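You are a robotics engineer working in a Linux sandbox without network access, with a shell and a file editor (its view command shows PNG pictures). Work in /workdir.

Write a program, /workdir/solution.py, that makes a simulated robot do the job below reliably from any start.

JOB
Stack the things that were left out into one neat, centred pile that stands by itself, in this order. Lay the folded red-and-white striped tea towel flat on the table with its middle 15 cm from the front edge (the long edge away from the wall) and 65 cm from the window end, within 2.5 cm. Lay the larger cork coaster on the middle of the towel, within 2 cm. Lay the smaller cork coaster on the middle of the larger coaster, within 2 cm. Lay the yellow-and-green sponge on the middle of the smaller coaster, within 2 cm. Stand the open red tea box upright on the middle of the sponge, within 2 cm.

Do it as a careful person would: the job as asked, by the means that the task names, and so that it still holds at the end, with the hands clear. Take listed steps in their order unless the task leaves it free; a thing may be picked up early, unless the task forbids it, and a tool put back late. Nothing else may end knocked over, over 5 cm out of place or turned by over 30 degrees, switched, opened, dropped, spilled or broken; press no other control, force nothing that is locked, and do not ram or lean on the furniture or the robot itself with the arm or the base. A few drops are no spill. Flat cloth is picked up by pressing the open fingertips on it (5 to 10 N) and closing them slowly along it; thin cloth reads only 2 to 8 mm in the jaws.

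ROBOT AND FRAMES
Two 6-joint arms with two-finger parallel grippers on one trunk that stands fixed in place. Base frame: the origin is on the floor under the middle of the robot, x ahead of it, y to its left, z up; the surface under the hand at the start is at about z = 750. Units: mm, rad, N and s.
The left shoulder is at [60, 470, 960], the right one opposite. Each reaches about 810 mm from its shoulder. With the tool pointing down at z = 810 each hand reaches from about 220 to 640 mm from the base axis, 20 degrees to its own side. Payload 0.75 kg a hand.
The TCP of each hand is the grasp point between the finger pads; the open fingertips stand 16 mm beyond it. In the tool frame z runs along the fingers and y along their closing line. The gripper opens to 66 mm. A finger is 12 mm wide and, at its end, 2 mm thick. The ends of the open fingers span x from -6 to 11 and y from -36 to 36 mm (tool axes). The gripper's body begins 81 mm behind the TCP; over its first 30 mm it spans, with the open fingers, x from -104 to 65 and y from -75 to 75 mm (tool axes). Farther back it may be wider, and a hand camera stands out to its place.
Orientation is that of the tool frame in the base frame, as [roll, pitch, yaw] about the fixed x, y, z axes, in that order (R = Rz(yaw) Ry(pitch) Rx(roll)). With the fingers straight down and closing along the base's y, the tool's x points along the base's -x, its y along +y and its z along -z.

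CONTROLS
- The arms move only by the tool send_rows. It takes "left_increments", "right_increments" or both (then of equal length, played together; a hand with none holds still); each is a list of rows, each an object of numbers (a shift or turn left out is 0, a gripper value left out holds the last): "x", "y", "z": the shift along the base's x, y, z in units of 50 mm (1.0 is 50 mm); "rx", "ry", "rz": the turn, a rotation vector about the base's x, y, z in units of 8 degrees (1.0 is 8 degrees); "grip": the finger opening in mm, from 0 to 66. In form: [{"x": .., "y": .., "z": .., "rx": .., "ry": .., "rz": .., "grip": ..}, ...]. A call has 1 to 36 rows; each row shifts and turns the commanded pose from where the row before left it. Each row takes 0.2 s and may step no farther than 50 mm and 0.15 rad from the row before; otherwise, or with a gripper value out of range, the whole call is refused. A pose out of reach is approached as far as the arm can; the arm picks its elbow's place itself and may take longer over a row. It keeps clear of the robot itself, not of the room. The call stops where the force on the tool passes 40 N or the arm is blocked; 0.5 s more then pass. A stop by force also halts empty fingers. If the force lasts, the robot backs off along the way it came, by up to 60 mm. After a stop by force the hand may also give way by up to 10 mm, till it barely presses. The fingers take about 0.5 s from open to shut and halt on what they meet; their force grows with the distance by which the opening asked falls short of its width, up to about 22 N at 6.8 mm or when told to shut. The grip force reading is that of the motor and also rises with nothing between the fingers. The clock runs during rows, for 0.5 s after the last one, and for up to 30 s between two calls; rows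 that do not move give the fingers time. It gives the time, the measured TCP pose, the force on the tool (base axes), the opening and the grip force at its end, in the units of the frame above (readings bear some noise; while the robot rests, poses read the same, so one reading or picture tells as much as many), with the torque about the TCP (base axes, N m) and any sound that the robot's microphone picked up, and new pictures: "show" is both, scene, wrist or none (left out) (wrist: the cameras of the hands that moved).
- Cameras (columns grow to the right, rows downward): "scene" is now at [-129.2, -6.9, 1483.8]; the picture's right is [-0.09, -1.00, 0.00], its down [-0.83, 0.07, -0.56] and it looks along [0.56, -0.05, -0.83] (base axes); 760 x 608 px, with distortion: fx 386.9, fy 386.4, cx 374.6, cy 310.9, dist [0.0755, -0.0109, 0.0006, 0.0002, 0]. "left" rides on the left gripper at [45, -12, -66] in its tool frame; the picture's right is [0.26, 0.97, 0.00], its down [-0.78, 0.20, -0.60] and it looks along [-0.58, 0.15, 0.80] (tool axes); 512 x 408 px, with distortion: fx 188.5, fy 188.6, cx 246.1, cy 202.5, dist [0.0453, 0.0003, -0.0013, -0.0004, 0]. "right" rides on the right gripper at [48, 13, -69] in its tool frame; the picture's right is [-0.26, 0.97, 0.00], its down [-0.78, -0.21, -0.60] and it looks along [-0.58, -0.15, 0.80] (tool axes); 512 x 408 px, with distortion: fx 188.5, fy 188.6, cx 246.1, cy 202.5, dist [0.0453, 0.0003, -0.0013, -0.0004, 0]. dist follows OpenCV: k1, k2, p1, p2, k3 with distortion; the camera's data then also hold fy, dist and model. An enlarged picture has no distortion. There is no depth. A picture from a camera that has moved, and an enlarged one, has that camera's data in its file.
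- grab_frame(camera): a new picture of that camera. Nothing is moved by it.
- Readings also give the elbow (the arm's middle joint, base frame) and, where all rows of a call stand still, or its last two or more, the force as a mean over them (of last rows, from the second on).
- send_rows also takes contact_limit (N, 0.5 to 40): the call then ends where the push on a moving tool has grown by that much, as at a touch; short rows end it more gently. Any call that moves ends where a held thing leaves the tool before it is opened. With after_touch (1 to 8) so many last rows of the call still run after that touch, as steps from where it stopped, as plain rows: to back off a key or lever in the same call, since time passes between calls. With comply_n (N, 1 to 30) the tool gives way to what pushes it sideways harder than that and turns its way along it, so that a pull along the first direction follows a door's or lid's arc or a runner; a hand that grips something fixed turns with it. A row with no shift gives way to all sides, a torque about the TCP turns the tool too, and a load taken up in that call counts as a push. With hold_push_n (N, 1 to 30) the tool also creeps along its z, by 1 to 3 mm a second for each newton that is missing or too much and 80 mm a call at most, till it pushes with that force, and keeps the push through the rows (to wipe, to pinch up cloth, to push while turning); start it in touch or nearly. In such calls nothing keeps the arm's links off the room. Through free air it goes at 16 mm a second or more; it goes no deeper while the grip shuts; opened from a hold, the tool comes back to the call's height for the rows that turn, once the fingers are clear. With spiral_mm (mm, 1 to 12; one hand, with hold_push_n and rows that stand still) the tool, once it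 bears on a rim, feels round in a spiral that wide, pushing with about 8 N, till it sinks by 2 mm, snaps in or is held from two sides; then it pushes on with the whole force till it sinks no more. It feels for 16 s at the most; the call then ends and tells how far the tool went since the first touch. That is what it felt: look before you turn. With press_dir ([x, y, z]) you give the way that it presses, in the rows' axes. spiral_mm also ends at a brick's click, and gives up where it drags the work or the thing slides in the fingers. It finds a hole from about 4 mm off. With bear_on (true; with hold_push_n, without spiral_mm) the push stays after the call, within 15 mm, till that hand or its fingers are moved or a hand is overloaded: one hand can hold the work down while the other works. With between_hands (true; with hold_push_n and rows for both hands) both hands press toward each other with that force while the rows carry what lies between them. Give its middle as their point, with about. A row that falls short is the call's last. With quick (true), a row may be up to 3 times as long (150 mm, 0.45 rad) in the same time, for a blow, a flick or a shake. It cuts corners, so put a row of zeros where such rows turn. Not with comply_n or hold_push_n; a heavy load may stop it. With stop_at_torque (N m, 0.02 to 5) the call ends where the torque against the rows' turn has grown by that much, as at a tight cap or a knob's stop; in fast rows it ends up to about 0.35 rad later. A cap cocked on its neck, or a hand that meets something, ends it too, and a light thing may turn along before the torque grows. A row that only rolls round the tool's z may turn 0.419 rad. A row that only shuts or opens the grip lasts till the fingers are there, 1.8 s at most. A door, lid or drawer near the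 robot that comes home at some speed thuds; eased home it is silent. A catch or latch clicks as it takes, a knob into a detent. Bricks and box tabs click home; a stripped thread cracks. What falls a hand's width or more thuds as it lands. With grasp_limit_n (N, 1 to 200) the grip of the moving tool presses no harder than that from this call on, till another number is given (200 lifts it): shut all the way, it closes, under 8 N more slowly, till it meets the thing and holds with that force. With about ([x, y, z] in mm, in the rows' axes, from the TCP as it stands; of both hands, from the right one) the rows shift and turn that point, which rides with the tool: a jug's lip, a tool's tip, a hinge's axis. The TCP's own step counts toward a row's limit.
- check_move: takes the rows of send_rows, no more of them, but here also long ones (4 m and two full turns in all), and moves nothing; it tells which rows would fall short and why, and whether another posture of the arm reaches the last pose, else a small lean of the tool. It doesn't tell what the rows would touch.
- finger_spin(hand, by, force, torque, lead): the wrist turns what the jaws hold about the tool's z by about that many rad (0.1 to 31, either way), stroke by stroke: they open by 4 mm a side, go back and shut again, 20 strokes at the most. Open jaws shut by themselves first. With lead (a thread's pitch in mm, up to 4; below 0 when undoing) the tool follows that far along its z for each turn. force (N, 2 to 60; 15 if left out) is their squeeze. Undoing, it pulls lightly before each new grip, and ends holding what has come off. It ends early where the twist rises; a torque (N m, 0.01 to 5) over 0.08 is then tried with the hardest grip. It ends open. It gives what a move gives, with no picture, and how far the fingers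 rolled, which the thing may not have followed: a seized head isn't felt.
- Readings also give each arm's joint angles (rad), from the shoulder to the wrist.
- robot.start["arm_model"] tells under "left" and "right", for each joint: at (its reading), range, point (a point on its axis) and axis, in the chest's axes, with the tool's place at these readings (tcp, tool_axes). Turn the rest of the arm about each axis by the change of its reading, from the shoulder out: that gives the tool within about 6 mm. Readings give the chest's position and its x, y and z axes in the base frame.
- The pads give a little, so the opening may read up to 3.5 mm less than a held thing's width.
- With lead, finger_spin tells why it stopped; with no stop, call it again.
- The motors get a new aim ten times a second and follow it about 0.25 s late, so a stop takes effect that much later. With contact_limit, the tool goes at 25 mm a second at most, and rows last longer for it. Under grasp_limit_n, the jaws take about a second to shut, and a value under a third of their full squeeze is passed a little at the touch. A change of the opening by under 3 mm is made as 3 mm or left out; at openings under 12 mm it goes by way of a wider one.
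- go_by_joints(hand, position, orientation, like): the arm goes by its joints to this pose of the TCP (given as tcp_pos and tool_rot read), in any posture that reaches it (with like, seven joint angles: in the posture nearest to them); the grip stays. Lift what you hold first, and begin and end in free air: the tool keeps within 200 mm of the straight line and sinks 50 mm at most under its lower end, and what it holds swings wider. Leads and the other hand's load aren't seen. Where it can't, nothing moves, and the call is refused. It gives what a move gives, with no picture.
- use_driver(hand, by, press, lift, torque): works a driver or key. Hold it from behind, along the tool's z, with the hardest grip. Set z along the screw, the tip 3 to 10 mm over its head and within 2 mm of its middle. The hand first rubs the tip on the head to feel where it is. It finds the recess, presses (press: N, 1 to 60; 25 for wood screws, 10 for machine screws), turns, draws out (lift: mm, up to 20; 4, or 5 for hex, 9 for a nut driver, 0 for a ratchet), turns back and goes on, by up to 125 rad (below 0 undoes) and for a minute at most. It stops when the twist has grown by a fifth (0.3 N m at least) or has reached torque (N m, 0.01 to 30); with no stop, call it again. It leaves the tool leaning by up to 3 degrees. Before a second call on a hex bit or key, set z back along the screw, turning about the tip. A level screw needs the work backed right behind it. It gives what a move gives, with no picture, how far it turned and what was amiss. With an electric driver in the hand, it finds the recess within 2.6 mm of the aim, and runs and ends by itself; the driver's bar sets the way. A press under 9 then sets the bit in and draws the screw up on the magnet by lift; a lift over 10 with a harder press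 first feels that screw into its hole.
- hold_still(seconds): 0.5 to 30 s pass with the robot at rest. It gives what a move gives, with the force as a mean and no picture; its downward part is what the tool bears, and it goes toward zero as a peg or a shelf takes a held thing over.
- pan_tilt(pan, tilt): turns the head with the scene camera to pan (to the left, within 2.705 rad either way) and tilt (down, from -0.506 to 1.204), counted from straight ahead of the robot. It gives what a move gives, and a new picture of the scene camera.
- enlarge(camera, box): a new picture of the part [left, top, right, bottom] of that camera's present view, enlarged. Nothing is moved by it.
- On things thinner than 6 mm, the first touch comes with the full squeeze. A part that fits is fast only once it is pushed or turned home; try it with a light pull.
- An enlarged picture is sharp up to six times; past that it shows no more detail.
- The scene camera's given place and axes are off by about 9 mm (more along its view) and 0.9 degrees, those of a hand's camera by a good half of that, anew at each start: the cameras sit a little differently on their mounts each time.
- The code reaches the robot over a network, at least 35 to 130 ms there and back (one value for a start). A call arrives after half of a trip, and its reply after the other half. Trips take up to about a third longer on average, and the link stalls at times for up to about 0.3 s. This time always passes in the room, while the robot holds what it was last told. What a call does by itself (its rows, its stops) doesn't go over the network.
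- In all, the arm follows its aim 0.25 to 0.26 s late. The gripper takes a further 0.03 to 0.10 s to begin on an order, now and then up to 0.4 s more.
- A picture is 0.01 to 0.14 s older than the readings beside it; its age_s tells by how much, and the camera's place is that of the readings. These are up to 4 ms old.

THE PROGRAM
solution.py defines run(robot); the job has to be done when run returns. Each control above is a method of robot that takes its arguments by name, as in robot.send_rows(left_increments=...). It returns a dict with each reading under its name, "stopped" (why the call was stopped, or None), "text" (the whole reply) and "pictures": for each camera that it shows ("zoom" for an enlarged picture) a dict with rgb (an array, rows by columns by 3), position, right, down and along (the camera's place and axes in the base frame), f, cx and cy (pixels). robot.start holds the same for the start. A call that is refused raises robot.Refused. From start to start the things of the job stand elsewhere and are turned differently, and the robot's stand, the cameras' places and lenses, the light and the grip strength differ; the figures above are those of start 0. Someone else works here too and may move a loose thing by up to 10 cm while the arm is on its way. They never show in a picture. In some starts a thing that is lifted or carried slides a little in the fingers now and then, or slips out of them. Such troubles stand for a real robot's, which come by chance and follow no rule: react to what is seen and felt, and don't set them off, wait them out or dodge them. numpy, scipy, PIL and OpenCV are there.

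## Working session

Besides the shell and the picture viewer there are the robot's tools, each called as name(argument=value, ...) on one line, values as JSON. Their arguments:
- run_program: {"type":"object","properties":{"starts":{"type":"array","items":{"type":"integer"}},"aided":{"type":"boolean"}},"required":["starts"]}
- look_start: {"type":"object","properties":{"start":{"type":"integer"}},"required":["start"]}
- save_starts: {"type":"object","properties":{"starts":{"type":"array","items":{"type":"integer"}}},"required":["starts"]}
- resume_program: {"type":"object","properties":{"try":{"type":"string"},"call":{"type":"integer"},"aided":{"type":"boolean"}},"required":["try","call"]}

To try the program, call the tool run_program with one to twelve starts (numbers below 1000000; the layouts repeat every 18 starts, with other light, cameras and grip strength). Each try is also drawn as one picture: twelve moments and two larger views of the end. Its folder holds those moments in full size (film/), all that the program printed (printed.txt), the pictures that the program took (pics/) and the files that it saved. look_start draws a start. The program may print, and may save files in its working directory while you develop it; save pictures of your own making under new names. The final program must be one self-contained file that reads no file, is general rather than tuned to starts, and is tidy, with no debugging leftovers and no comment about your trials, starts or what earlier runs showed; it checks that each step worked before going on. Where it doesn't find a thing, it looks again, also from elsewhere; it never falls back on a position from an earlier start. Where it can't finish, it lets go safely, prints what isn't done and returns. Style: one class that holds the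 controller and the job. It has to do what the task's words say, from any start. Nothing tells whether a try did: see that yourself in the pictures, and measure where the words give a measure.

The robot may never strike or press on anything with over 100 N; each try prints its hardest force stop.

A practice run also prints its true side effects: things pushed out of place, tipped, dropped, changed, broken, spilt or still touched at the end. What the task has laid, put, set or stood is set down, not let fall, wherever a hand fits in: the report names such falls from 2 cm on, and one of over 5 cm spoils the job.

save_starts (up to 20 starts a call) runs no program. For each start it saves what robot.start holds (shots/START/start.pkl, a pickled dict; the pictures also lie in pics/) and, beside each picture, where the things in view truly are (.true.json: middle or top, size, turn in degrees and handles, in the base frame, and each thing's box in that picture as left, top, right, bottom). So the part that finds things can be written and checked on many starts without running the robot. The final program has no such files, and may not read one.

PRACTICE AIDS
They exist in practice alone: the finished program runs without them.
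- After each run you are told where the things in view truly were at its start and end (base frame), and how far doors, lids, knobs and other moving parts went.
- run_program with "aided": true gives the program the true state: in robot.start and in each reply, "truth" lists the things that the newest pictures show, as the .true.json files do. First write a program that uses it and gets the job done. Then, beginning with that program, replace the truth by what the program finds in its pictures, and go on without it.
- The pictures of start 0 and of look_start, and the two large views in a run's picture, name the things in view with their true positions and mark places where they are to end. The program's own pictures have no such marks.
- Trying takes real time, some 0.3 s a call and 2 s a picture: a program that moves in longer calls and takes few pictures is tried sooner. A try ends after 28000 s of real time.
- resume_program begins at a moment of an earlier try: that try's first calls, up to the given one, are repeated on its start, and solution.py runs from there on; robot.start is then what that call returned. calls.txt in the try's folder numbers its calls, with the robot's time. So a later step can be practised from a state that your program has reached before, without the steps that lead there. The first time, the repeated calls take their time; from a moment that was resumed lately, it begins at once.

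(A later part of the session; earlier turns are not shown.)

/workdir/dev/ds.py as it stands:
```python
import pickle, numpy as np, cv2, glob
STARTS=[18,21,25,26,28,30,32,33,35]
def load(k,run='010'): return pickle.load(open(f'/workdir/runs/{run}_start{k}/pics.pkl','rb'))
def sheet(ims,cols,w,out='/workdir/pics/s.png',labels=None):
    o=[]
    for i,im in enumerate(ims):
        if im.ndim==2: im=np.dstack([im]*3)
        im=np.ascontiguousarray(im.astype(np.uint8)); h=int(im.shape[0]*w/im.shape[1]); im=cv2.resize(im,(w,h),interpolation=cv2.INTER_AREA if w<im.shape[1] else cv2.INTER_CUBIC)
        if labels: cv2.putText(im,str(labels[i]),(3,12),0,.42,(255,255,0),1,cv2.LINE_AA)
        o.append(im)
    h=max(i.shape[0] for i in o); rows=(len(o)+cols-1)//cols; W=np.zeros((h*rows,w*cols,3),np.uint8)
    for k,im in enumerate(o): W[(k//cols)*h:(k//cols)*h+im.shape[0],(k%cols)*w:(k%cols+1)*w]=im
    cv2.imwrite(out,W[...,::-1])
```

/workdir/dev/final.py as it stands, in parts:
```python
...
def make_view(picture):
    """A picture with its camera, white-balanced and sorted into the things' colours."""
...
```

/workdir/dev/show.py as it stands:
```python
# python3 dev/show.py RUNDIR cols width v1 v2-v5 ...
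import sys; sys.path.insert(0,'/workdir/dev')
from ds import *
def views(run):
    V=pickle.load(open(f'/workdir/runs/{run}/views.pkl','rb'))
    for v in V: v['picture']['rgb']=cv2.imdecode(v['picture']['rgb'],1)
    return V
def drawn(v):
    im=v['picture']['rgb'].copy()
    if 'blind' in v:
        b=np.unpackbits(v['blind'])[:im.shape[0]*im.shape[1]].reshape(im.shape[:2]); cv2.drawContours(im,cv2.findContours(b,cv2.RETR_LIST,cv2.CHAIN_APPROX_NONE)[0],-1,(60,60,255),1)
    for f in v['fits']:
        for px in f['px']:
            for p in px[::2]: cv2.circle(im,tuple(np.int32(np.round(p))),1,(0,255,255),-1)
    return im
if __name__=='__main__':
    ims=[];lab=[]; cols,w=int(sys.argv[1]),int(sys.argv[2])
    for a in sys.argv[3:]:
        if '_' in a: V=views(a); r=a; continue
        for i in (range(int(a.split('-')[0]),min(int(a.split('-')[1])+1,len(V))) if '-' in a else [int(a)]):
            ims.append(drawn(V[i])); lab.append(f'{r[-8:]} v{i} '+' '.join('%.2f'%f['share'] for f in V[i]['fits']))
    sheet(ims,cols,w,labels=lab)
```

```bash
cd /workdir; cat runs/020_start54/log.txt | cut -c1-190 | head -120
```

```text
== let_go
 #1 swing_to l [320. 429.9 1055.4] [-0. -0.1 0.4] F [12. -2. 4.] op 66.0 0.2 [9 -18 106 0 91 9]
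 #2 swing_to r [320.7 -429.6 1055.3] [0.7 0.4 0.3] F [13. 4. 6.] op 66.0 0.1 [9 -18 106 0 91 9]
 v2 measure sponge exp [575.2 259.6 754.5] <[567.1 254.2 762.6] yaw 90 tilt 0.0 sup 1.00 sh 1.00> TRUE [575.0, 260.0, 766.0] yaw None tilt None
head [8.2 -1.1 -1. ] [0. 0. 3.4]
 v4 measure tea towel exp [274.7 305.4 758.5] <[280.4 319. 758.5] yaw 67 tilt 0.3 sup 0.80 sh 0.80> TRUE [289.0, 324.0, 758.0] yaw 66.0 tilt 0
== lay_towel <[280.4 319. 758.5] yaw 67 tilt 0.3 sup 0.80 sh 0.80>
 edge [480.4 -606. 750. ] [0. -100. 0.]
 edge [205.9 0. 750. ] [-100. 0. 0.]
 v5 measure tea towel exp [280.4 319. 758.5] <[280.1 319.1 758.5] yaw 67 tilt 0.5 sup 0.89 sh 0.74> TRUE [289.0, 324.0, 758.0] yaw 66.0 tilt 0
 #9 swing_to l [231.2 319. 990.1] [0.4 -0.1 0.1] F [9. -7. 4.] op 66.0 0.1 [41 -23 124 0 80 26]
 v6 look tea towel off [-11.1 -3.9 4. ] skew [1.4 -0. 1.9] sup 0.90 sh 0.88 mount 0.67 [4.3 -3.6 0.4]
 edge [193.1 318.3 750. ] [-100. -0.9 0. ]
 #11 swing_to l [320.9 429.9 1054.5] [0.9 -0.1 -0.5] F [-9. 0. -8.] op 66.0 0.0 [9 -17 106 0 91 8]
 v7 measure tea towel exp [280.1 319.1 758.5] <[280.1 319.1 758.6] yaw 67 tilt 0.8 sup 0.89 sh 0.74> TRUE [289.0, 324.0, 758.0] yaw 66.0 tilt 0
 find_goal [343.1 44. 750. ]
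== slide tea towel <[280.4 319. 758.5] yaw 67 tilt 0.3 sup 0.80 sh 0.80>
 #13 swing_to l [280.5 319.5 905.4] [0.2 0.5 -1.6] F [2. 1. 6.] op 66.0 0.0 [27 -15 135 12 54 -58]
 #14 move l [279.8 318.6 781.2] [-0.5 -0.4 -0.8] F [2. -1. 7.] op 66.0 0.0 [28 6 144 23 25 -72]
 v8 measure tea towel exp [280.4 319. 758.5] <[279.9 319.9 758.6] yaw 68 tilt 0.3 sup 0.96 sh 0.47> TRUE [289.0, 324.0, 758.0] yaw 66.0 tilt 0
 v9 measure tea towel exp [344.7 50.3 758.6] <[344.8 51.6 758.4] yaw 88 tilt 0.3 sup 0.98 sh 0.67> TRUE [355.0, 57.0, 757.0] yaw 88.0 tilt 0
 v10 measure tea towel exp [345.3 44.5 758.4] <[345.5 45. 758.3] yaw 88 tilt 0.4 sup 0.99 sh 0.67> TRUE [356.0, 50.0, 757.0] yaw 88.0 tilt 0
 #23 swing_to l [345.6 33.9 861.7] [0.9 -1.2 1.9] F [-1. 0. -8.] op 66.0 0.0 [57 32 79 0 60 0]
== let_go
 #24 move l [342.7 38.8 907.9] [1. -1. 1.8] F [0. -0. -8.] op 66.0 0.1 [57 28 77 0 65 0]
 #25 move l [343.3 38.6 952.1] [0.6 -0.2 2.1] F [3. -4. -6.] op 66.0 0.0 [57 26 72 0 73 0]
 #26 swing_to l [319.9 429.2 1055.3] [-0.1 -0.8 0.3] F [11. -3. 4.] op 66.0 0.0 [9 -18 106 0 92 8]
 v11 measure tea towel exp [343.1 44. 758.5] <[345.7 42.5 758.4] yaw -2 tilt 0.3 sup 0.97 sh 0.97> TRUE [354.0, 48.0, 758.0] yaw 88.0 tilt 0
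 v12 measure tea towel exp [345.7 42.5 758.4] <[345.9 42.5 758.3] yaw -2 tilt 0.6 sup 0.97 sh 0.97> TRUE [354.0, 48.0, 758.0] yaw 88.0 tilt 0
 v14 measure coaster exp [511.7 -109.5 828.8] <[490.9 -106.4 849.3] yaw -3 tilt 0.2 sup 0.98 sh 0.98> TRUE [500.0, -100.0, 848.0] yaw -90.0 tilt 0
 v15 measure coaster exp [569.9 68.6 826.3] <[545.8 64.6 849.4] yaw -1 tilt 0.0 sup 0.93 sh 0.93> TRUE [550.0, 70.0, 853.0] yaw -90.0 tilt 0
== lay_coaster <[490.9 -106.4 849.3] yaw -3 tilt 0.2 sup 0.98 sh 0.98>
== pinch_coaster <[490.9 -106.4 849.3] yaw -3 tilt 0.2 sup 0.98 sh 0.98>
 #32 swing_to l [446.9 -6. 959.7] [0.3 -0.2 0.4] F [-10. 9. 2.] op 66.0 0.0 [43 25 101 -58 -26 137]
 #33 grip l [446.7 -6.5 959.9] F [-9. 8. 3.] op 66.0 0.1 [43 25 101 -58 -26 137]
 #34 move l [446.8 -9.5 897.8] [-1.7 0.9 -1.5] F [2. 1. 4.] op 66.0 0.1 [44 32 102 -45 -31 123]
 v16 look coaster off [30.4 23.7 2.1] skew [2.3 1.9 0. ] sup 0.99 sh 0.99 mount 0.67 [4.3 -3.6 0.4]
 #36 move l [462.1 -41.9 859.7] [0.2 -1.4 0.4] F [-10. 8. 7.] op 66.0 0.1 [40 43 92 -46 -35 121]
 v17 look coaster off [30.8 22.8 3.6] skew [2.6 2.3 -0. ] sup 0.98 sh 0.98 mount 0.67 [4.3 -3.6 0.4]
 #38 move l [468.1 -52.8 854. ] [0.6 0.5 1.7] F [-10. 11. 6.] op 66.0 0.1 [41 45 88 -45 -34 121]
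 v18 look coaster off [30. 22.6 4.1] skew [2.5 2.1 -0. ] sup 0.95 sh 0.95 mount 0.67 [4.3 -3.6 0.4]
 #40 move l [473.9 -68. 849.2] [-0.3 0.4 -0.6] F [-11. 12. 6.] op 66.0 0.1 [42 48 83 -47 -32 124]
 #41 grip l [474.4 -69.7 851.3] F [-9. 8. 6.] op 6.2 32.9 [42 48 83 -47 -32 124]
 #42 move l [474. -69.4 902. ] [-0.4 0.2 0.6] F [9. -7. -9.] op 4.8 33.1 [42 42 84 -54 -29 133]
 #43 move l [321.7 71.3 900. ] [1. -1.1 1.2] F [8. -8. -9.] op 4.8 32.6 [54 12 137 5 -39 87]
== lower left coaster
 #44 move l [321.4 72.4 893.8] [0.7 0. -2.1] F [-0. -4. 6.] op 4.8 32.7 [53 13 137 5 -40 87]
 v19 measure coaster exp [345.7 43.4 876.7] <[348.7 39.6 883.2] yaw -131 tilt 20.4 sup 0.73 sh 0.65> TRUE [358.0, 45.0, 881.0] yaw -76.0 tilt 20
 watch <[0.2 -7.9 43.3] yaw -0 tilt 93.9>
 #46 move l [319.7 73.1 817.9] [1.5 -2.5 1.6] F [-5. 7. 7.] op 4.8 33.1 [53 28 136 4 -49 89]
 #47 move l [318.9 74.1 817.8] [0.7 -1.4 1.5] F [2. -8. -14.] op 4.8 33.5 [53 27 136 3 -49 90]
 v20 measure coaster exp [345.7 41.7 804.9] <[343.7 40.9 804.6] yaw -133 tilt 23.4 sup 0.98 sh 0.86> TRUE [353.0, 47.0, 803.0] yaw -78.0 tilt 24
 watch <[2.3 -7.4 42.9] yaw -1 tilt 94.1>
 #49 move l [320.4 75.5 801.4] [0.2 -0.9 1.7] F [-6. 6. 9.] op 4.9 32.9 [53 31 136 3 -51 89]
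 #50 move l [325.4 70.6 802. ] [1.2 -0.3 0.6] F [-7. 6. 7.] op 60.1 0.1 [53 31 134 3 -50 89]
 #51 move l [305.7 95.9 804.9] [1.4 1.3 0.5] F [6. -6. -12.] op 60.1 0.0 [53 28 141 3 -54 89]
 #52 move l [298.4 102.5 872.4] [0.5 0.2 1. ] F [6. -8. -12.] op 66.0 0.1 [53 12 144 4 -42 88]
 #53 swing_to l [298.3 101.8 972.9] [0.4 -0.5 1.5] F [1. -2. -10.] op 66.0 0.1 [52 -8 123 -4 21 96]
== let_go
 #54 swing_to l [320.7 428.8 1056.4] [0.7 -1.2 1.4] F [1. -2. -8.] op 66.0 0.1 [9 -18 106 0 91 9]
 v21 measure coaster exp [345.7 42.5 769.9] <[345.4 44.6 769.9] yaw 2 tilt 0.1 sup 0.93 sh 0.93> TRUE [354.0, 51.0, 770.0] yaw -77.0 tilt 0
 v22 measure tea towel exp [345.7 42.5 758.4] <[346.5 41.6 758.3] yaw -2 tilt 0.6 sup 0.97 sh 0.97> TRUE [355.0, 47.0, 758.0] yaw 88.0 tilt 0
 v24 measure coaster exp [570.7 68.7 825.6] <[545.9 64.6 849.3] yaw -2 tilt 0.1 sup 0.93 sh 0.93> TRUE [550.0, 70.0, 853.0] yaw -90.0 tilt 0
== lay_coaster <[545.9 64.6 849.3] yaw -2 tilt 0.1 sup 0.93 sh 0.93>
== pinch_coaster <[545.9 64.6 849.3] yaw -2 tilt 0.1 sup 0.93 sh 0.93>
 #59 swing_to l [478.4 152.4 956.9] [-1. 0.1 -2.4] F [0. -1. 4.] op 66.0 0.0 [27 12 122 -50 -32 126]
 #60 grip l [478. 152.2 956.4] F [-0. 0. 4.] op 66.0 0.0 [27 12 122 -50 -32 126]
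 #61 move l [481. 149.8 898.1] [-1.5 1.5 -1.2] F [0. 1. 6.] op 66.0 0.1 [28 21 123 -40 -39 114]
 v25 look coaster off [23.6 27.9 7. ] skew [0.9 2.2 0. ] sup 0.99 sh 0.99 mount 0.67 [4.3 -3.6 0.4]
 #63 move l [500.7 122. 858.5] [-1.6 0. -0.8] F [-10. 3. 6.] op 66.0 0.1 [25 32 114 -40 -43 111]
 v26 look coaster off [24.4 26.6 6.4] skew [1.2 3. 0. ] sup 0.95 sh 0.95 mount 0.67 [4.3 -3.6 0.4]
 #65 move l [511.2 109.5 854.4] [0.4 -1.4 2.1] F [-10. 7. 6.] op 66.0 0.0 [26 35 111 -39 -44 110]
 #66 move l [511.2 112.4 851.3] [0.4 1.6 -1.1] F [2. -3. 6.] op 66.0 0.1 [25 35 111 -38 -44 109]
 v27 look coaster off [23.7 26.8 7.3] skew [1.1 2.8 -0. ] sup 0.98 sh 0.98 mount 0.67 [4.3 -3.6 0.4]
 #68 move l [519.5 97.5 849. ] [-1.2 -0.2 -0.9] F [-11. 7. 6.] op 66.0 0.0 [27 37 107 -39 -41 111]
 #69 grip l [521.3 95.7 850.2] F [-6. 6. 4.] op 6.2 32.9 [27 37 107 -38 -41 111]
 #70 move l [520.5 94.6 902.9] [-0.8 -1.1 2.7] F [2. -1. -9.] op 4.8 32.9 [27 29 107 -45 -36 119]
 #71 move l [320.7 74.7 900.5] [0.4 0.3 0.7] F [9. -8. -8.] op 4.8 33.2 [54 10 139 7 -38 85]
== lower left coaster
 #72 move l [319.8 74.7 901.5] [-0.6 0.3 -0.4] F [7. -7. -11.] op 4.8 33.1 [54 10 139 8 -37 84]
 v28 measure coaster exp [344.2 45.8 884.5] <[368.7 43.7 871. ] yaw -135 tilt 33.0 sup 0.30 sh 0.30> TRUE [351.0, 52.0, 892.0] yaw -90.0 tilt 20
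 watch <[-17.4 5.1 62.9] yaw 0 tilt 81.2>
 #74 move l [294.5 77.8 832. ] [1.3 -1.9 1.8] F [-1. 5. 9.] op 4.8 33.0 [58 31 143 9 -72 87]
 #75 move l [293.7 79.5 830.3] [0.5 -0.3 0. ] F [4. -3. 3.] op 4.8 33.4 [58 32 143 9 -73 87]
 v29 measure coaster exp [345.4 45. 809.5] None TRUE [321.0, 52.0, 828.0] yaw -91.0 tilt 11
 watch <[-17.4 5.1 62.9] yaw 0 tilt 81.2>
 #77 move l [291.3 78. 812.8] [-1.9 -1.7 -0.4] F [-1. 6. 10.] op 4.8 33.4 [59 36 142 9 -75 88]
 #78 move l [295.4 73.2 812. ] [0.2 -0.2 -0.8] F [-5. 5. 6.] op 59.9 0.0 [59 36 140 9 -74 88]
 #79 move l [275.9 96.3 816.4] [0.7 -0.9 0.5] F [5. -4. -14.] op 59.9 0.0 [60 35 147 10 -79 88]
 #80 move l [269.1 104.2 883. ] [0.3 -0.7 0.2] F [5. -6. -15.] op 65.9 0.0 [61 16 152 12 -66 86]
 #81 swing_to l [268.8 104.8 983.9] [-0. -0.1 1.1] F [3. -0. -8.] op 65.9 0.0 [65 -10 123 -19 29 118]
== let_go
 #82 swing_to l [321. 429.5 1056.1] [1. -0.5 1.1] F [1. -1. -8.] op 65.9 0.1 [9 -18 106 0 91 9]
 v30 measure coaster exp [345.4 44.6 775.9] <[308.9 46. 776. ] yaw -3 tilt 0.0 sup 0.99 sh 0.58> TRUE [354.0, 51.0, 770.0] yaw -77.0 tilt 0
== lay_coaster <[308.9 46. 776. ] yaw -3 tilt 0.0 sup 0.99 sh 0.58>
== slide coaster <[308.9 46. 776. ] yaw -3 tilt 0.0 sup 0.99 sh 0.58>
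 #84 swing_to l [310. 45.5 919.6] [1.1 -0.5 0.7] F [-7. 12. 0.] op 65.9 0.0 [60 21 86 -1 61 4]
 v31 look tea towel off [-1.1 -0.9 -4.3] skew [0.1 0. 0.3] sup 0.78 sh 0.65 mount 0.67 [4.3 -3.6 0.4]
 #86 move l [308.5 46.6 792.9] [-0.4 0.6 -1. ] F [0. -2. 4.] op 65.9 0.1 [60 32 95 -1 41 4]
 v32 measure coaster exp [308.9 46. 776. ] <[308.9 46.3 776. ] yaw -11 tilt 0.0 sup 0.77 sh 0.35> TRUE [318.0, 52.0, 776.0] yaw -90.0 tilt 0
 STOP stopped in row 5 (left hand): the force on the tool passed its limit at 40 | 
 #91 swing_to l [313.9 38.9 890.8] [0.3 -0.9 1.6] F [-1. -0. -8.] op 65.9 0.1 [60 25 86 -1 58 4]
!! slide RuntimeError('the left arm was stopped (stopped in row 5 (left hand): the force on the tool passed its limit at 40 N (the readings are from after the stop); the commanded pose is no
== let_go
 #92 move l [309.5 47.5 934.2] [0.5 1.6 -0.8] F [2. -1. -8.] op 65.9 0.0 [60 21 84 -1 64 4]
 #93 swing_to l [320.1 428.8 1055.1] [0.1 -1.2 0.1] F [12. -2. 4.] op 65.9 0.2 [9 -18 106 0 91 9]
 v33 measure coaster exp [345.4 44.6 775.9] <[308.9 46.1 775.9] yaw -3 tilt 0.0 sup 0.99 sh 0.58> TRUE [354.0, 51.0, 770.0] yaw -77.0 tilt 0
== lay_coaster <[308.9 46.1 775.9] yaw -3 tilt 0.0 sup 0.99 sh 0.58>
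== slide coaster <[308.9 46.1 775.9] yaw -3 tilt 0.0 sup 0.99 sh 0.58>
 #95 swing_to l [309.7 45.6 919.5] [0.8 -0.5 0.6] F [-6. 13. -1.] op 65.9 0.1 [60 21 86 -1 61 4]
 v34 look tea towel off [-1.5 -0.8 -4.2] skew [0.1 0.2 0.3] sup 0.81 sh 0.67 mount 0.67 [4.3 -3.6 0.4]
 #97 move l [310.2 46.3 793.7] [1.3 0.2 -0.3] F [2. -0. 5.] op 65.9 0.0 [60 32 95 -2 41 5]
 v35 measure coaster exp [308.9 46.1 775.9] <[308.9 46.5 776. ] yaw 12 tilt 0.0 sup 0.77 sh 0.36> TRUE [318.0, 52.0, 776.0] yaw -89.0 tilt 0
 v36 measure coaster exp [337.3 41.2 776. ] <[331.3 41.2 775.9] yaw 13 tilt 0.0 sup 0.73 sh 0.32> TRUE [343.0, 47.0, 773.0] yaw -88.0 tilt 3
 v37 measure coaster exp [345.2 44. 775.9] None TRUE [355.0, 49.0, 773.0] yaw -88.0 tilt 3
 #107 swing_to l [363.5 41.6 908.1] [1.1 -0.3 1.7] F [1. -1. -8.] op 65.9 0.0 [55 30 75 0 66 -1]
== let_go
 #108 move l [358.6 48.2 951.1] [-0.5 0.5 -1.4] F [0. -0. -8.] op 65.9 0.0 [55 26 72 0 72 -1]
 #109 swing_to l [319.8 429.1 1055. ] [-0.2 -0.9 -0. ] F [11. -2. 4.] op 65.9 0.1 [9 -18 107 0 91 9]
 v38 measure coaster exp [345.4 44.6 775.9] <[377. 42.4 775.8] yaw 1 tilt 0.0 sup 0.99 sh 0.59> TRUE [356.0, 50.0, 776.0] yaw -87.0 tilt 0
```

```bash
cd /workdir; ls runs/020_start54 runs/020_start54/film; cat runs/020_start55/log.txt | cut -c1-190 | sed -n 20,75p
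```

```text
runs/020_start54:
calls.txt
film
film.png
log.txt
pics
printed.txt
solution.py
views.pkl

runs/020_start54/film:
00_0s.png
01_8s.png
02_25s.png
03_37s.png
04_52s.png
05_72s.png
06_79s.png
07_98s.png
08_112s.png
09_133s.png
10_149s.png
11_175s.png
 #21 swing_to l [320.9 430.5 1054.7] [0.9 0.5 -0.3] F [12. -3. 4.] op 65.9 0.0 [9 -17 106 0 91 8]
 v8 measure tea towel exp [402.6 57.1 758.5] <[401.8 57.2 758.5] yaw 12 tilt 0.4 sup 0.74 sh 0.74> TRUE [400.0, 53.0, 758.0] yaw -168.0 tilt 0
 v9 measure tea towel exp [401.8 57.2 758.5] <[401.3 57. 758.5] yaw 12 tilt 0.8 sup 0.85 sh 0.85> TRUE [400.0, 53.0, 758.0] yaw -168.0 tilt 0
 v11 measure coaster exp [568.5 -99. 833.9] <[550.6 -96.9 848.6] yaw 12 tilt 0.1 sup 0.99 sh 0.99> TRUE [550.0, -100.0, 848.0] yaw -90.0 tilt 0
 v12 measure coaster exp [618.5 76.1 839.7] <[603.9 73.2 850.4] yaw -1 tilt 0.1 sup 0.99 sh 0.99> TRUE [600.0, 70.0, 853.0] yaw -90.0 tilt 0
== lay_coaster <[550.6 -96.9 848.6] yaw 12 tilt 0.1 sup 0.99 sh 0.99>
== pinch_coaster <[550.6 -96.9 848.6] yaw 12 tilt 0.1 sup 0.99 sh 0.99>
 #27 swing_to l [499.7 -0.1 959.2] [0.5 -0.4 0.6] F [-11. 9. 4.] op 65.9 0.0 [40 29 93 -63 -23 143]
 #28 grip l [499. -0.7 959.1] F [-10. 7. 3.] op 65.9 0.1 [40 29 93 -64 -23 144]
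 #29 move l [504.1 -2.2 899.6] [2.5 1.9 1. ] F [-10. 9. 6.] op 65.9 0.0 [40 36 94 -49 -28 128]
 v13 look coaster off [-0.9 9. 10.5] skew [5.3 -2.4 0. ] sup 0.99 sh 0.99 mount 0.33 [-1.9 -0.7 3.1]
 #31 move l [519.1 -31.7 858.4] [2.1 1.5 -0.2] F [-11. 10. 6.] op 65.9 0.1 [40 45 87 -46 -32 128]
 v14 look coaster off [-0.8 10.6 11.5] skew [5.4 -2.1 -0. ] sup 0.94 sh 0.94 mount 0.33 [-1.9 -0.7 3.1]
 #33 move l [524. -44.1 851.7] [0.5 1.5 0.1] F [-12. 12. 6.] op 65.9 0.1 [41 47 83 -46 -31 129]
 v15 look coaster off [-1.2 10.4 11.3] skew [5.7 -2.2 -0. ] sup 0.92 sh 0.92 mount 0.33 [-1.9 -0.7 3.1]
 #35 move l [531.8 -60.9 850.6] [0.6 -0.7 1.5] F [-9. 11. 6.] op 65.9 0.0 [41 50 78 -47 -30 132]
 #36 grip l [531.8 -61.3 848.4] F [-7. 9. 4.] op 0.0 25.3 [41 50 77 -47 -29 132]
!! pinch_coaster RuntimeError('the left hand has lost its hold')
== let_go
 #37 move l [512.1 -25.1 864.4] [0.2 -1.1 0.5] F [12. -12. -9.] op 0.0 25.3 [40 43 90 -45 -34 127]
 #38 move l [513.5 -24.1 951.5] [1.4 1. 1.5] F [-0. -0. -8.] op 0.0 24.8 [40 33 89 -59 -27 145]
 #39 swing_to l [317.5 430.5 1052.5] [-2.5 0.5 -2.5] F [4. -3. -6.] op 0.0 25.2 [9 -18 107 0 91 9]
 v16 measure coaster exp [401.8 57.2 770. ] None TRUE [600.0, 70.0, 853.0] yaw -90.0 tilt 0
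 v17 measure tea towel exp [401.8 57.2 758.5] <[401.4 57.2 758.5] yaw 12 tilt 0.8 sup 0.83 sh 0.83> TRUE [400.0, 53.0, 758.0] yaw -168.0 tilt 0
 v19 measure coaster exp [619. 76.1 839.3] <[603.8 73.2 850.5] yaw -1 tilt 0.1 sup 0.99 sh 0.99> TRUE [600.0, 70.0, 853.0] yaw -90.0 tilt 0
 v20 measure coaster exp [570. -101. 833.7] <[551.9 -98.9 848.4] yaw -3 tilt 0.0 sup 0.99 sh 0.99> TRUE [551.0, -102.0, 848.0] yaw -90.0 tilt 0
== lay_coaster <[551.9 -98.9 848.4] yaw -3 tilt 0.0 sup 0.99 sh 0.99>
== pinch_coaster <[551.9 -98.9 848.4] yaw -3 tilt 0.0 sup 0.99 sh 0.99>
 #45 swing_to l [499.3 -3.3 959.2] [-1.3 -1.6 0.8] F [-12. 9. 3.] op 0.0 25.2 [40 30 92 -65 -23 145]
 #46 grip l [499. -4.8 959.4] F [-8. 6. 5.] op 65.5 0.0 [40 30 92 -64 -24 144]
 #47 move l [502.1 -6.6 896.3] [-0.8 -0.6 -2. ] F [-2. 0. 6.] op 65.5 0.0 [40 37 93 -51 -28 129]
 v21 look coaster off [-1.6 9.2 10.8] skew [5.2 -2.2 0. ] sup 1.00 sh 1.00 mount 0.33 [-1.9 -0.7 3.1]
 #49 move l [520.2 -35.3 859.7] [1.9 -0.1 1.3] F [-10. 10. 6.] op 65.5 0.0 [40 45 86 -47 -32 130]
 v22 look coaster off [-1. 10.4 11.8] skew [5.4 -2.2 -0. ] sup 0.98 sh 0.98 mount 0.33 [-1.9 -0.7 3.1]
 #51 move l [525.8 -47.4 851.5] [1. 0.2 0.2] F [-13. 12. 6.] op 65.5 0.1 [41 48 82 -47 -31 130]
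 v23 look coaster off [-1.6 10.2 11.8] skew [5.4 -2.2 -0. ] sup 0.90 sh 0.90 mount 0.33 [-1.9 -0.7 3.1]
 #53 move l [529.6 -61.8 847.7] [-2.9 0.4 -1.1] F [-13. 14. 6.] op 65.5 0.1 [41 50 77 -49 -29 133]
 #54 move l [534.3 -61.4 849. ] [1.8 0.8 0.1] F [-10. 8. 7.] op 65.5 0.1 [41 51 77 -48 -29 133]
 #55 grip l [534.2 -61.7 848.5] F [-9. 8. 5.] op 0.0 25.7 [41 51 77 -48 -29 133]
!! pinch_coaster RuntimeError('the left hand has lost its hold')
== let_go
 #56 move l [514.1 -24.1 863.4] [-0.2 0.1 -0.2] F [14. -12. -9.] op 0.0 25.8 [40 43 90 -44 -34 127]
 #57 move l [516.1 -24.7 950. ] [2. -0.6 0. ] F [0. -1. -8.] op 0.0 26.0 [39 33 88 -59 -27 145]
 #58 swing_to l [320.1 429.4 1054.6] [0.1 -0.6 -0.4] F [12. -3. 5.] op 0.0 25.6 [9 -18 107 0 91 9]
 v24 measure coaster exp [401.8 57.2 770. ] None TRUE [600.0, 70.0, 853.0] yaw -90.0 tilt 0
 v25 measure tea towel exp [401.8 57.2 758.5] <[401.4 57.2 758.5] yaw 12 tilt 0.8 sup 0.83 sh 0.83> TRUE [400.0, 53.0, 758.0] yaw -168.0 tilt 0
 v27 measure coaster exp [618.7 76.1 839.6] <[603.8 73.2 850.5] yaw -1 tilt 0.1 sup 0.99 sh 0.99> TRUE [600.0, 70.0, 853.0] yaw -90.0 tilt 0
 v28 measure coaster exp [573. -102.9 831.8] <[552.3 -100.1 848.6] yaw 2 tilt 0.0 sup 1.00 sh 1.00> TRUE [552.0, -103.0, 848.0] yaw -91.0 tilt 0
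== lay_coaster <[552.3 -100.1 848.6] yaw 2 tilt 0.0 sup 1.00 sh 1.00>
== pinch_coaster <[552.3 -100.1 848.6] yaw 2 tilt 0.0 sup 1.00 sh 1.00>
 #64 swing_to l [497.2 -6.7 959.9] [-3.8 -3.8 1.3] F [-12. 10. 2.] op 0.0 26.0 [40 30 92 -65 -24 145]
 #65 grip l [498.9 -5.9 959.1] F [-10. 8. 3.] op 65.9 0.0 [40 30 92 -65 -23 145]
 #66 move l [505.1 -5.6 899.6] [1.7 1.6 1. ] F [-0. 1. 5.] op 65.9 0.0 [40 37 92 -51 -27 130]
 v29 look coaster off [-1.3 9.2 10.4] skew [5.2 -2.5 0. ] sup 0.98 sh 0.98 mount 0.33 [-1.9 -0.7 3.1]
 #68 move l [518.5 -37.4 859.6] [-0.2 -1. 0.9] F [-10. 10. 7.] op 65.9 0.0 [40 45 85 -47 -32 130]
 v30 look coaster off [-0.8 10.4 11.1] skew [5.4 -2.1 -0. ] sup 0.98 sh 0.98 mount 0.33 [-1.9 -0.7 3.1]
```

```bash
cd /workdir; python3 dev/show.py 3 512 020_start55 13-15 020_start54 28 29 37
```

```text
(no output)
```

View /workdir/pics/s.png

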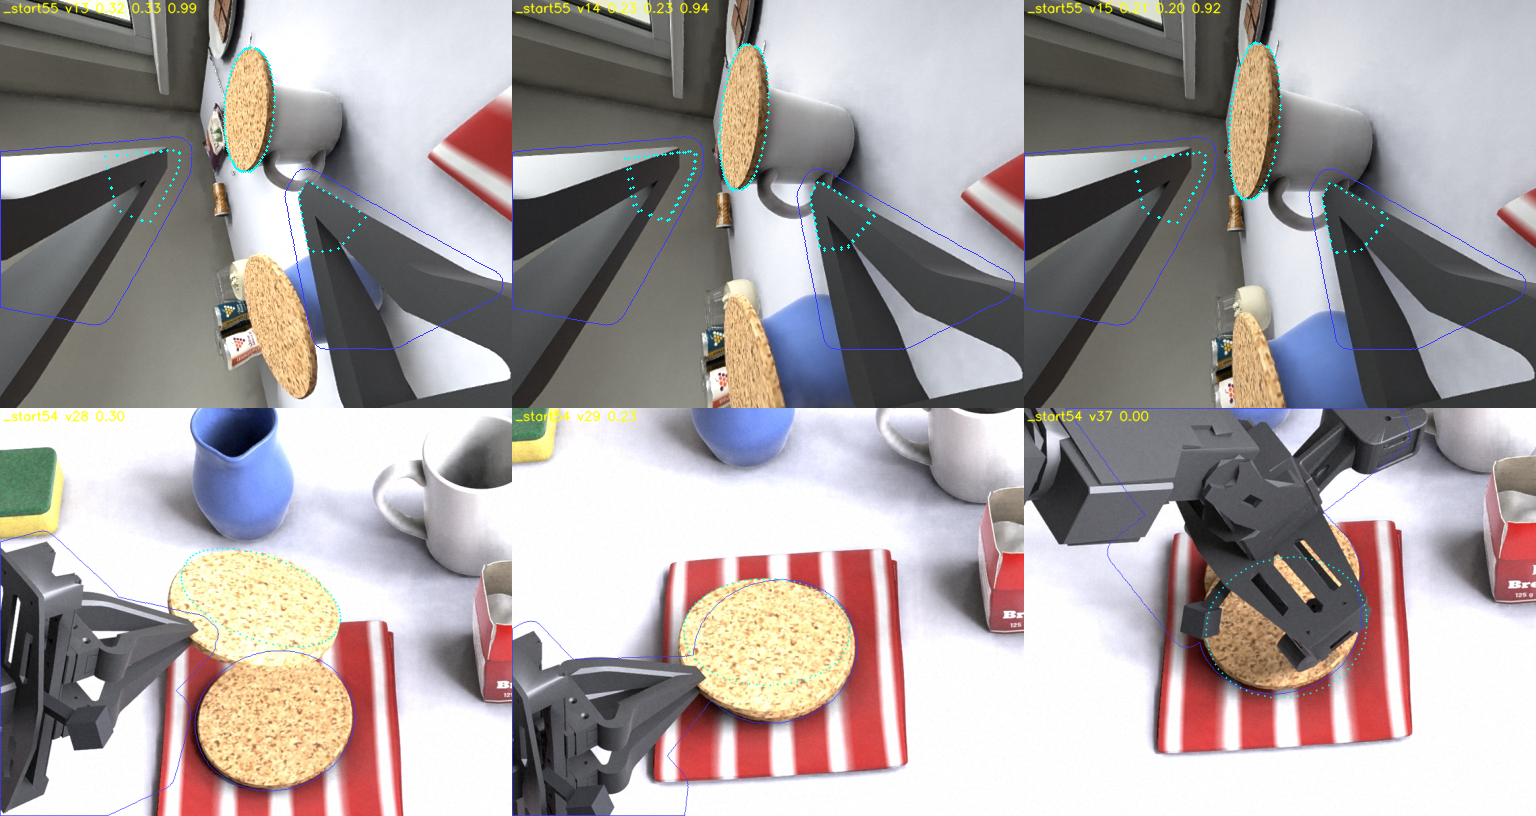

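```bash
cd /workdir; grep -n "" runs/020_start58/log.txt | cut -c1-175 | sed -n 26,62p; grep -h "look .*mount" runs/020_start*/log.txt | awk '{for(i=1;i<=NF;i++) if($i=="mount") print $(i+1),$(i+2),$(i+3),$(i+4)}' | uniq -c
```

```text
26:== lay_coaster <[551.9 -110.8 848.1] yaw 10 tilt 0.1 sup 1.00 sh 1.00>
27:== pinch_coaster <[551.9 -110.8 848.1] yaw 10 tilt 0.1 sup 1.00 sh 1.00>
28: #29 swing_to l [501.4 -13.4 958. ] [-0.1 -0.4 -0.1] F [-12. 11. 2.] op 66.0 0.1 [41 31 90 -66 -23 146]
29: #30 grip l [501.5 -13.8 958.5] F [-11. 9. 2.] op 66.0 0.1 [41 31 90 -66 -23 146]
30: #31 move l [503.4 -16.7 897.6] [-0.3 0.7 -0.5] F [-11. 10. 7.] op 66.0 0.0 [41 38 90 -52 -26 131]
31: v14 look coaster off [-3. 7.9 -6.2] skew [-0.9 1.1 0. ] sup 0.98 sh 0.98 mount 0.50 [-1.9 0.2 -4.3]
32: #33 move l [519.5 -46.4 856.9] [0.6 0.3 -1.2] F [-12. 13. 6.] op 66.0 0.1 [42 47 83 -48 -26 126]
33: v15 look coaster off [-3.5 7.6 -5.8] skew [-0.8 1.2 0. ] sup 0.96 sh 0.96 mount 0.50 [-1.9 0.2 -4.3]
34: #35 move l [523.7 -60. 851.1] [-1.6 -0.8 0. ] F [-13. 14. 6.] op 66.0 0.0 [43 50 78 -48 -25 127]
35: v16 look coaster off [-3.1 7.7 -5.7] skew [-0.8 1.4 0. ] sup 0.88 sh 0.88 mount 0.50 [-1.9 0.2 -4.3]
36: #37 move l [532.3 -74.3 848. ] [-0.6 -0.4 -0.6] F [-13. 14. 7.] op 66.0 0.1 [43 53 73 -50 -23 129]
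37: #38 grip l [531.1 -75.8 849. ] F [-9. 10. 8.] op 6.5 33.0 [43 53 73 -52 -23 131]
38: #39 move l [530.9 -74.3 899.6] [-0.2 1.5 0.6] F [10. -11. -10.] op 4.8 32.8 [43 47 74 -63 -20 143]
39: STOP stopped in row 14 (left hand): the held thing left the tool; the commanded | 
40:!! move RuntimeError('the left hand has lost its hold')
41:== let_go
42: #41 move l [368.4 82.5 929. ] [3.8 -4. 12.5] F [8. -8. -10.] op 0.0 26.1 [51 10 134 1 -33 87]
43: #42 swing_to l [321.3 430.2 1055.8] [1.3 0.2 0.8] F [2. -2. -8.] op 0.0 25.6 [9 -18 106 0 91 8]
44: v17 measure coaster exp [396.7 37.4 769.7] <[455.9 -11.9 769.5] yaw -2 tilt 0.1 sup 1.00 sh 1.00> TRUE [454.0, -1.0, 770.0] yaw -84.0 tilt 0
45:== lay_coaster <[455.9 -11.9 769.5] yaw -2 tilt 0.1 sup 1.00 sh 1.00>
46:== slide coaster <[455.9 -11.9 769.5] yaw -2 tilt 0.1 sup 1.00 sh 1.00>
47: #44 swing_to l [456.2 -13.8 913.7] [0.3 -1.9 1.2] F [-14. 16. -2.] op 0.0 25.1 [50 59 19 0 90 -1]
48:!! hand_look RuntimeError('the tea towel is not where it was')
49:== let_go
50: #46 move l [437.4 8.2 959.1] [-0.2 -1.1 1.4] F [23. -28. 7.] op 0.0 25.9 [51 45 38 0 85 -2]
51: #47 swing_to l [320.4 430.2 1055.4] [0.4 0.2 0.4] F [12. -2. 5.] op 0.0 25.9 [9 -18 106 0 91 9]
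52: v19 measure coaster exp [396.7 37.4 769.7] <[455.9 -11.9 769.5] yaw 1 tilt 0.1 sup 0.99 sh 0.99> TRUE [454.0, -1.0, 770.0] yaw -84.0 tilt 0
53:== lay_coaster <[455.9 -11.9 769.5] yaw 1 tilt 0.1 sup 0.99 sh 0.99>
54:== slide coaster <[455.9 -11.9 769.5] yaw 1 tilt 0.1 sup 0.99 sh 0.99>
55: #49 swing_to l [456. -13.3 915.8] [0.1 -1.4 3.3] F [-2. 3. 3.] op 0.0 25.2 [50 58 20 0 89 -2]
56:!! hand_look RuntimeError('the tea towel is not where it was')
57:== let_go
58: #51 move l [437.7 9. 961.7] [0.4 -0.9 1.9] F [18. -21. 2.] op 0.0 25.6 [50 44 39 0 84 -2]
59: #52 swing_to l [320.7 430.9 1055.6] [0.7 0.9 0.6] F [12. -3. 5.] op 0.0 25.8 [9 -18 106 0 91 9]
60: v21 measure coaster exp [396.7 37.4 769.7] <[455.9 -11.9 769.5] yaw 2 tilt 0.1 sup 1.00 sh 1.00> TRUE [454.0, -1.0, 770.0] yaw -84.0 tilt 0
61:== lay_coaster <[455.9 -11.9 769.5] yaw 2 tilt 0.1 sup 1.00 sh 1.00>
62:== slide coaster <[455.9 -11.9 769.5] yaw 2 tilt 0.1 sup 1.00 sh 1.00>
      9 0.67 [8.4 -2.2 -6.
      1 0.67 [-4.4 -1.2 -9.9]
     11 0.67 [4.3 -3.6 0.4]
     15 0.33 [-1.9 -0.7 3.1]
      3 0.54 [3.4 -0.2 -11.9]
      3 0.58 [3. -0.1 -11.7]
      2 0.69 [3.3 -1.1 -11.4]
      1 0.68 [-2. -0.5 -2.4]
      6 0.54 [-1.9 4.3 5.5]
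      1 0.59 [-1.4 3.3 6.7]
      1 0.68 [-1.1 3.4 6.7]
      1 0.69 [1.2 1.4 4.6]
      3 0.50 [-1.9 0.2 -4.3]
      3 0.59 [1.4 4.4 -3.
      5 0.66 [1.4 4.2 -2.7]
      1 0.68 [6.4 -0.6 -1.4]
      3 0.42 [-3.4 0.3 7.1]
      3 0.44 [-3.1 -0.7 7.1]
      2 0.67 [-3.5 -1.3 7.2]
      1 0.68 [0.5 -3.4 -4.9]
      3 0.45 [2.4 -3.6 3.9]
      3 0.48 [2.5 -3.8 3.4]
      2 0.68 [2.6 -4.5 3.8]
      1 0.69 [6.2 2.2 3.9]
      4 0.49 [0.7 -1. -4.1]
      2 0.50 [0.5 -0.8 -4.4]
      2 0.68 [0.9 -2.4 -3.8]
      1 0.69 [-1.1 -2.7 -3.4]
      3 0.48 [-3. 1. 2.7]
      3 0.48 [-2.7 1.2 2.7]
      4 0.69 [-2.4 0.2 3.9]
      1 0.68 [3.4 -1.1 -0.5]
      3 0.54 [-2.5 2.9 -5.7]
      3 0.55 [-2.1 2.8 -6.5]
      2 0.70 [-1.5 1. -6.
      1 0.63 [5.4 1.8 -1.1]
```

```bash
cd /workdir; cat > dev/stat.py <<'E'
import re,glob,sys,numpy as np
rows=[]
for f in sorted(glob.glob('/workdir/runs/0[12]*/log.txt')):
    if f.split('/')[3][:3] < sys.argv[1]: continue
    for l in open(f):
        m=re.match(r' v(\d+) measure (.*) exp .*? <\[(.*?)\] yaw .* sup (\S+) sh (\S+)> TRUE \[(.*?)\]',l)
        if m:
            a=np.array(m[3].split(),float); t=np.array(m[6].split(','),float)
            rows.append((f.split('/')[3],int(m[1]),m[2],a-t,float(m[4]),float(m[5])))
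        elif ' measure ' in l and 'None TRUE' in l[:80] and '>' not in l: print(f.split('/')[3],l.strip()[:150])
print(len(rows))
for r in rows:
    if r[4]<.72: print(r[0],r[1],r[2],np.round(r[3]),r[4],r[5])
E
python3 dev/stat.py 019
```

```text
019_start41 v43 measure tea box exp [403.1 37.5 849.2] None TRUE [354.0, -365.0, 789.0] yaw -91.0 tilt 0
019_start52 v27 measure coaster exp [385.5 36.2 775.8] None TRUE [390.0, 50.0, 776.0] yaw -90.0 tilt 0
019_start53 v35 measure sponge exp [403.4 46.6 794.5] None TRUE [618.0, 278.0, 766.0] yaw None tilt None
020_start54 v29 measure coaster exp [345.4 45. 809.5] None TRUE [321.0, 52.0, 828.0] yaw -91.0 tilt 11
020_start54 v37 measure coaster exp [345.2 44. 775.9] None TRUE [355.0, 49.0, 773.0] yaw -88.0 tilt 3
020_start54 v40 measure coaster exp [377. 42.4 775.8] None TRUE [390.0, 49.0, 770.0] yaw -77.0 tilt 0
020_start54 v43 measure coaster exp [377. 42.4 775.8] None TRUE [390.0, 49.0, 770.0] yaw -77.0 tilt 0
020_start55 v16 measure coaster exp [401.8 57.2 770. ] None TRUE [600.0, 70.0, 853.0] yaw -90.0 tilt 0
020_start55 v24 measure coaster exp [401.8 57.2 770. ] None TRUE [600.0, 70.0, 853.0] yaw -90.0 tilt 0
020_start55 v32 measure coaster exp [401.8 57.2 770. ] None TRUE [600.0, 70.0, 853.0] yaw -90.0 tilt 0
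020_start55 v40 measure coaster exp [401.8 57.2 770. ] None TRUE [600.0, 70.0, 853.0] yaw -90.0 tilt 0
020_start55 v48 measure coaster exp [401.8 57.2 770. ] None TRUE [600.0, 70.0, 853.0] yaw -90.0 tilt 0
020_start60 v26 measure coaster exp [395. 58.6 775.8] None TRUE [392.0, 56.0, 776.0] yaw -87.0 tilt 0
020_start63 v27 measure coaster exp [450.1 47. 775.3] None TRUE [445.0, 46.0, 776.0] yaw -93.0 tilt 0
020_start64 v42 measure tea box exp [426.8 57.9 849.7] None TRUE [421.0, -130.0, 789.0] yaw -96.0 tilt 0
489
019_start11 4 tea towel [-3.  6. -0.] 0.67 0.67
019_start41 49 tea box [ 2. -5.  0.] 0.67 0.53
019_start52 4 tea towel [ -5. -12.   0.] 0.66 0.66
019_start52 5 tea towel [ -3. -16.   0.] 0.7 0.49
019_start52 6 tea towel [ -4. -16.   2.] 0.71 0.49
019_start52 7 tea towel [ -4. -16.   2.] 0.71 0.49
019_start52 8 tea towel [ -5. -15.   1.] 0.62 0.62
019_start52 9 tea towel [ -5. -15.   1.] 0.64 0.64
019_start52 19 tea towel [ -5. -15.   1.] 0.64 0.64
019_start52 29 tea towel [ -5. -15.   1.] 0.64 0.64
019_start52 39 tea towel [ -4. -15.   1.] 0.63 0.61
019_start52 47 tea box [ -8. -12.   6.] 0.69 0.38
019_start52 49 tea towel [ -4. -12.   1.] 0.7 0.43
020_start47 4 tea towel [-3.  8. -0.] 0.68 0.68
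020_start54 28 coaster [ 18.  -8. -21.] 0.3 0.3
020_start55 4 tea towel [2. 4. 0.] 0.71 0.71
020_start55 5 tea towel [4. 1. 0.] 0.68 0.47
020_start56 4 tea towel [10.  6. -0.] 0.71 0.71
020_start57 5 tea towel [ 13. -13.   0.] 0.68 0.48
020_start57 6 tea towel [ 12. -15.   3.] 0.71 0.49
020_start57 7 tea towel [ 12. -14.   3.] 0.7 0.49
020_start57 8 tea towel [ 11. -14.   0.] 0.6 0.6
020_start57 9 tea towel [ 11. -14.   0.] 0.62 0.62
020_start57 19 tea towel [ 11. -14.   0.] 0.62 0.62
020_start57 28 tea towel [ 11. -14.   0.] 0.63 0.63
020_start57 38 tea towel [ 11. -14.   0.] 0.62 0.62
020_start57 44 tea box [  9. -10.   1.] 0.68 0.43
020_start60 42 tea box [ 2.  1. -0.] 0.71 0.52
020_start60 43 tea box [-1.  2.  2.] 0.7 0.42
```

```bash
cd /workdir; cat > dev/t10.py <<'E'
import sys; sys.path.insert(0,'/workdir/dev')
from show import *
import final as F
V=views('020_start54')
ims=[]
for i in (28,29,20):
    v=F.make_view(V[i]['picture'])
    px=V[i]['fits'][0]['px'][0].mean(0).astype(int)
    p=v.rgb[px[1]-25:px[1]+25,px[0]-40:px[0]+40].reshape(-1,3); raw=v.raw[px[1]-25:px[1]+25,px[0]-40:px[0]+40].reshape(-1,3)
    w,g=np.log(p[:,0]/p[:,1]),np.log(p[:,1]/p[:,2])
    print(i,np.percentile(raw,[5,50,95],axis=0).tolist(),np.round(np.percentile(np.degrees(np.arctan2(g,w)),[2,10,50,90,98])),np.round(np.percentile(np.hypot(g,w),[2,10,50,90,98]),2))
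    im=v.raw.copy(); im[v.colours['cork']]=(255,0,255); ims.append(im)
W=views('020_start58')
ims+= [drawn(W[18]),drawn(W[17])]
ims.append(cv2.imread('/workdir/runs/020_start58/film/'+sorted(__import__('os').listdir('/workdir/runs/020_start58/film'))[5])[...,::-1])
sheet(ims,3,512)
E
python3 dev/t10.py
```

```text
28 [[234.0, 193.0, 131.0], [255.0, 253.0, 195.0], [255.0, 255.0, 226.0]] [60. 70. 87. 90. 91.] [0.11 0.16 0.26 0.35 0.42]
29 [[225.0, 175.0, 119.0], [255.0, 242.0, 177.0], [255.0, 255.0, 209.0]] [55. 62. 80. 89. 90.] [0.19 0.23 0.31 0.39 0.46]
20 [[220.0, 171.0, 115.0], [255.0, 235.0, 172.0], [255.0, 255.0, 204.0]] [56. 62. 76. 86. 89.] [0.21 0.25 0.31 0.39 0.45]
```

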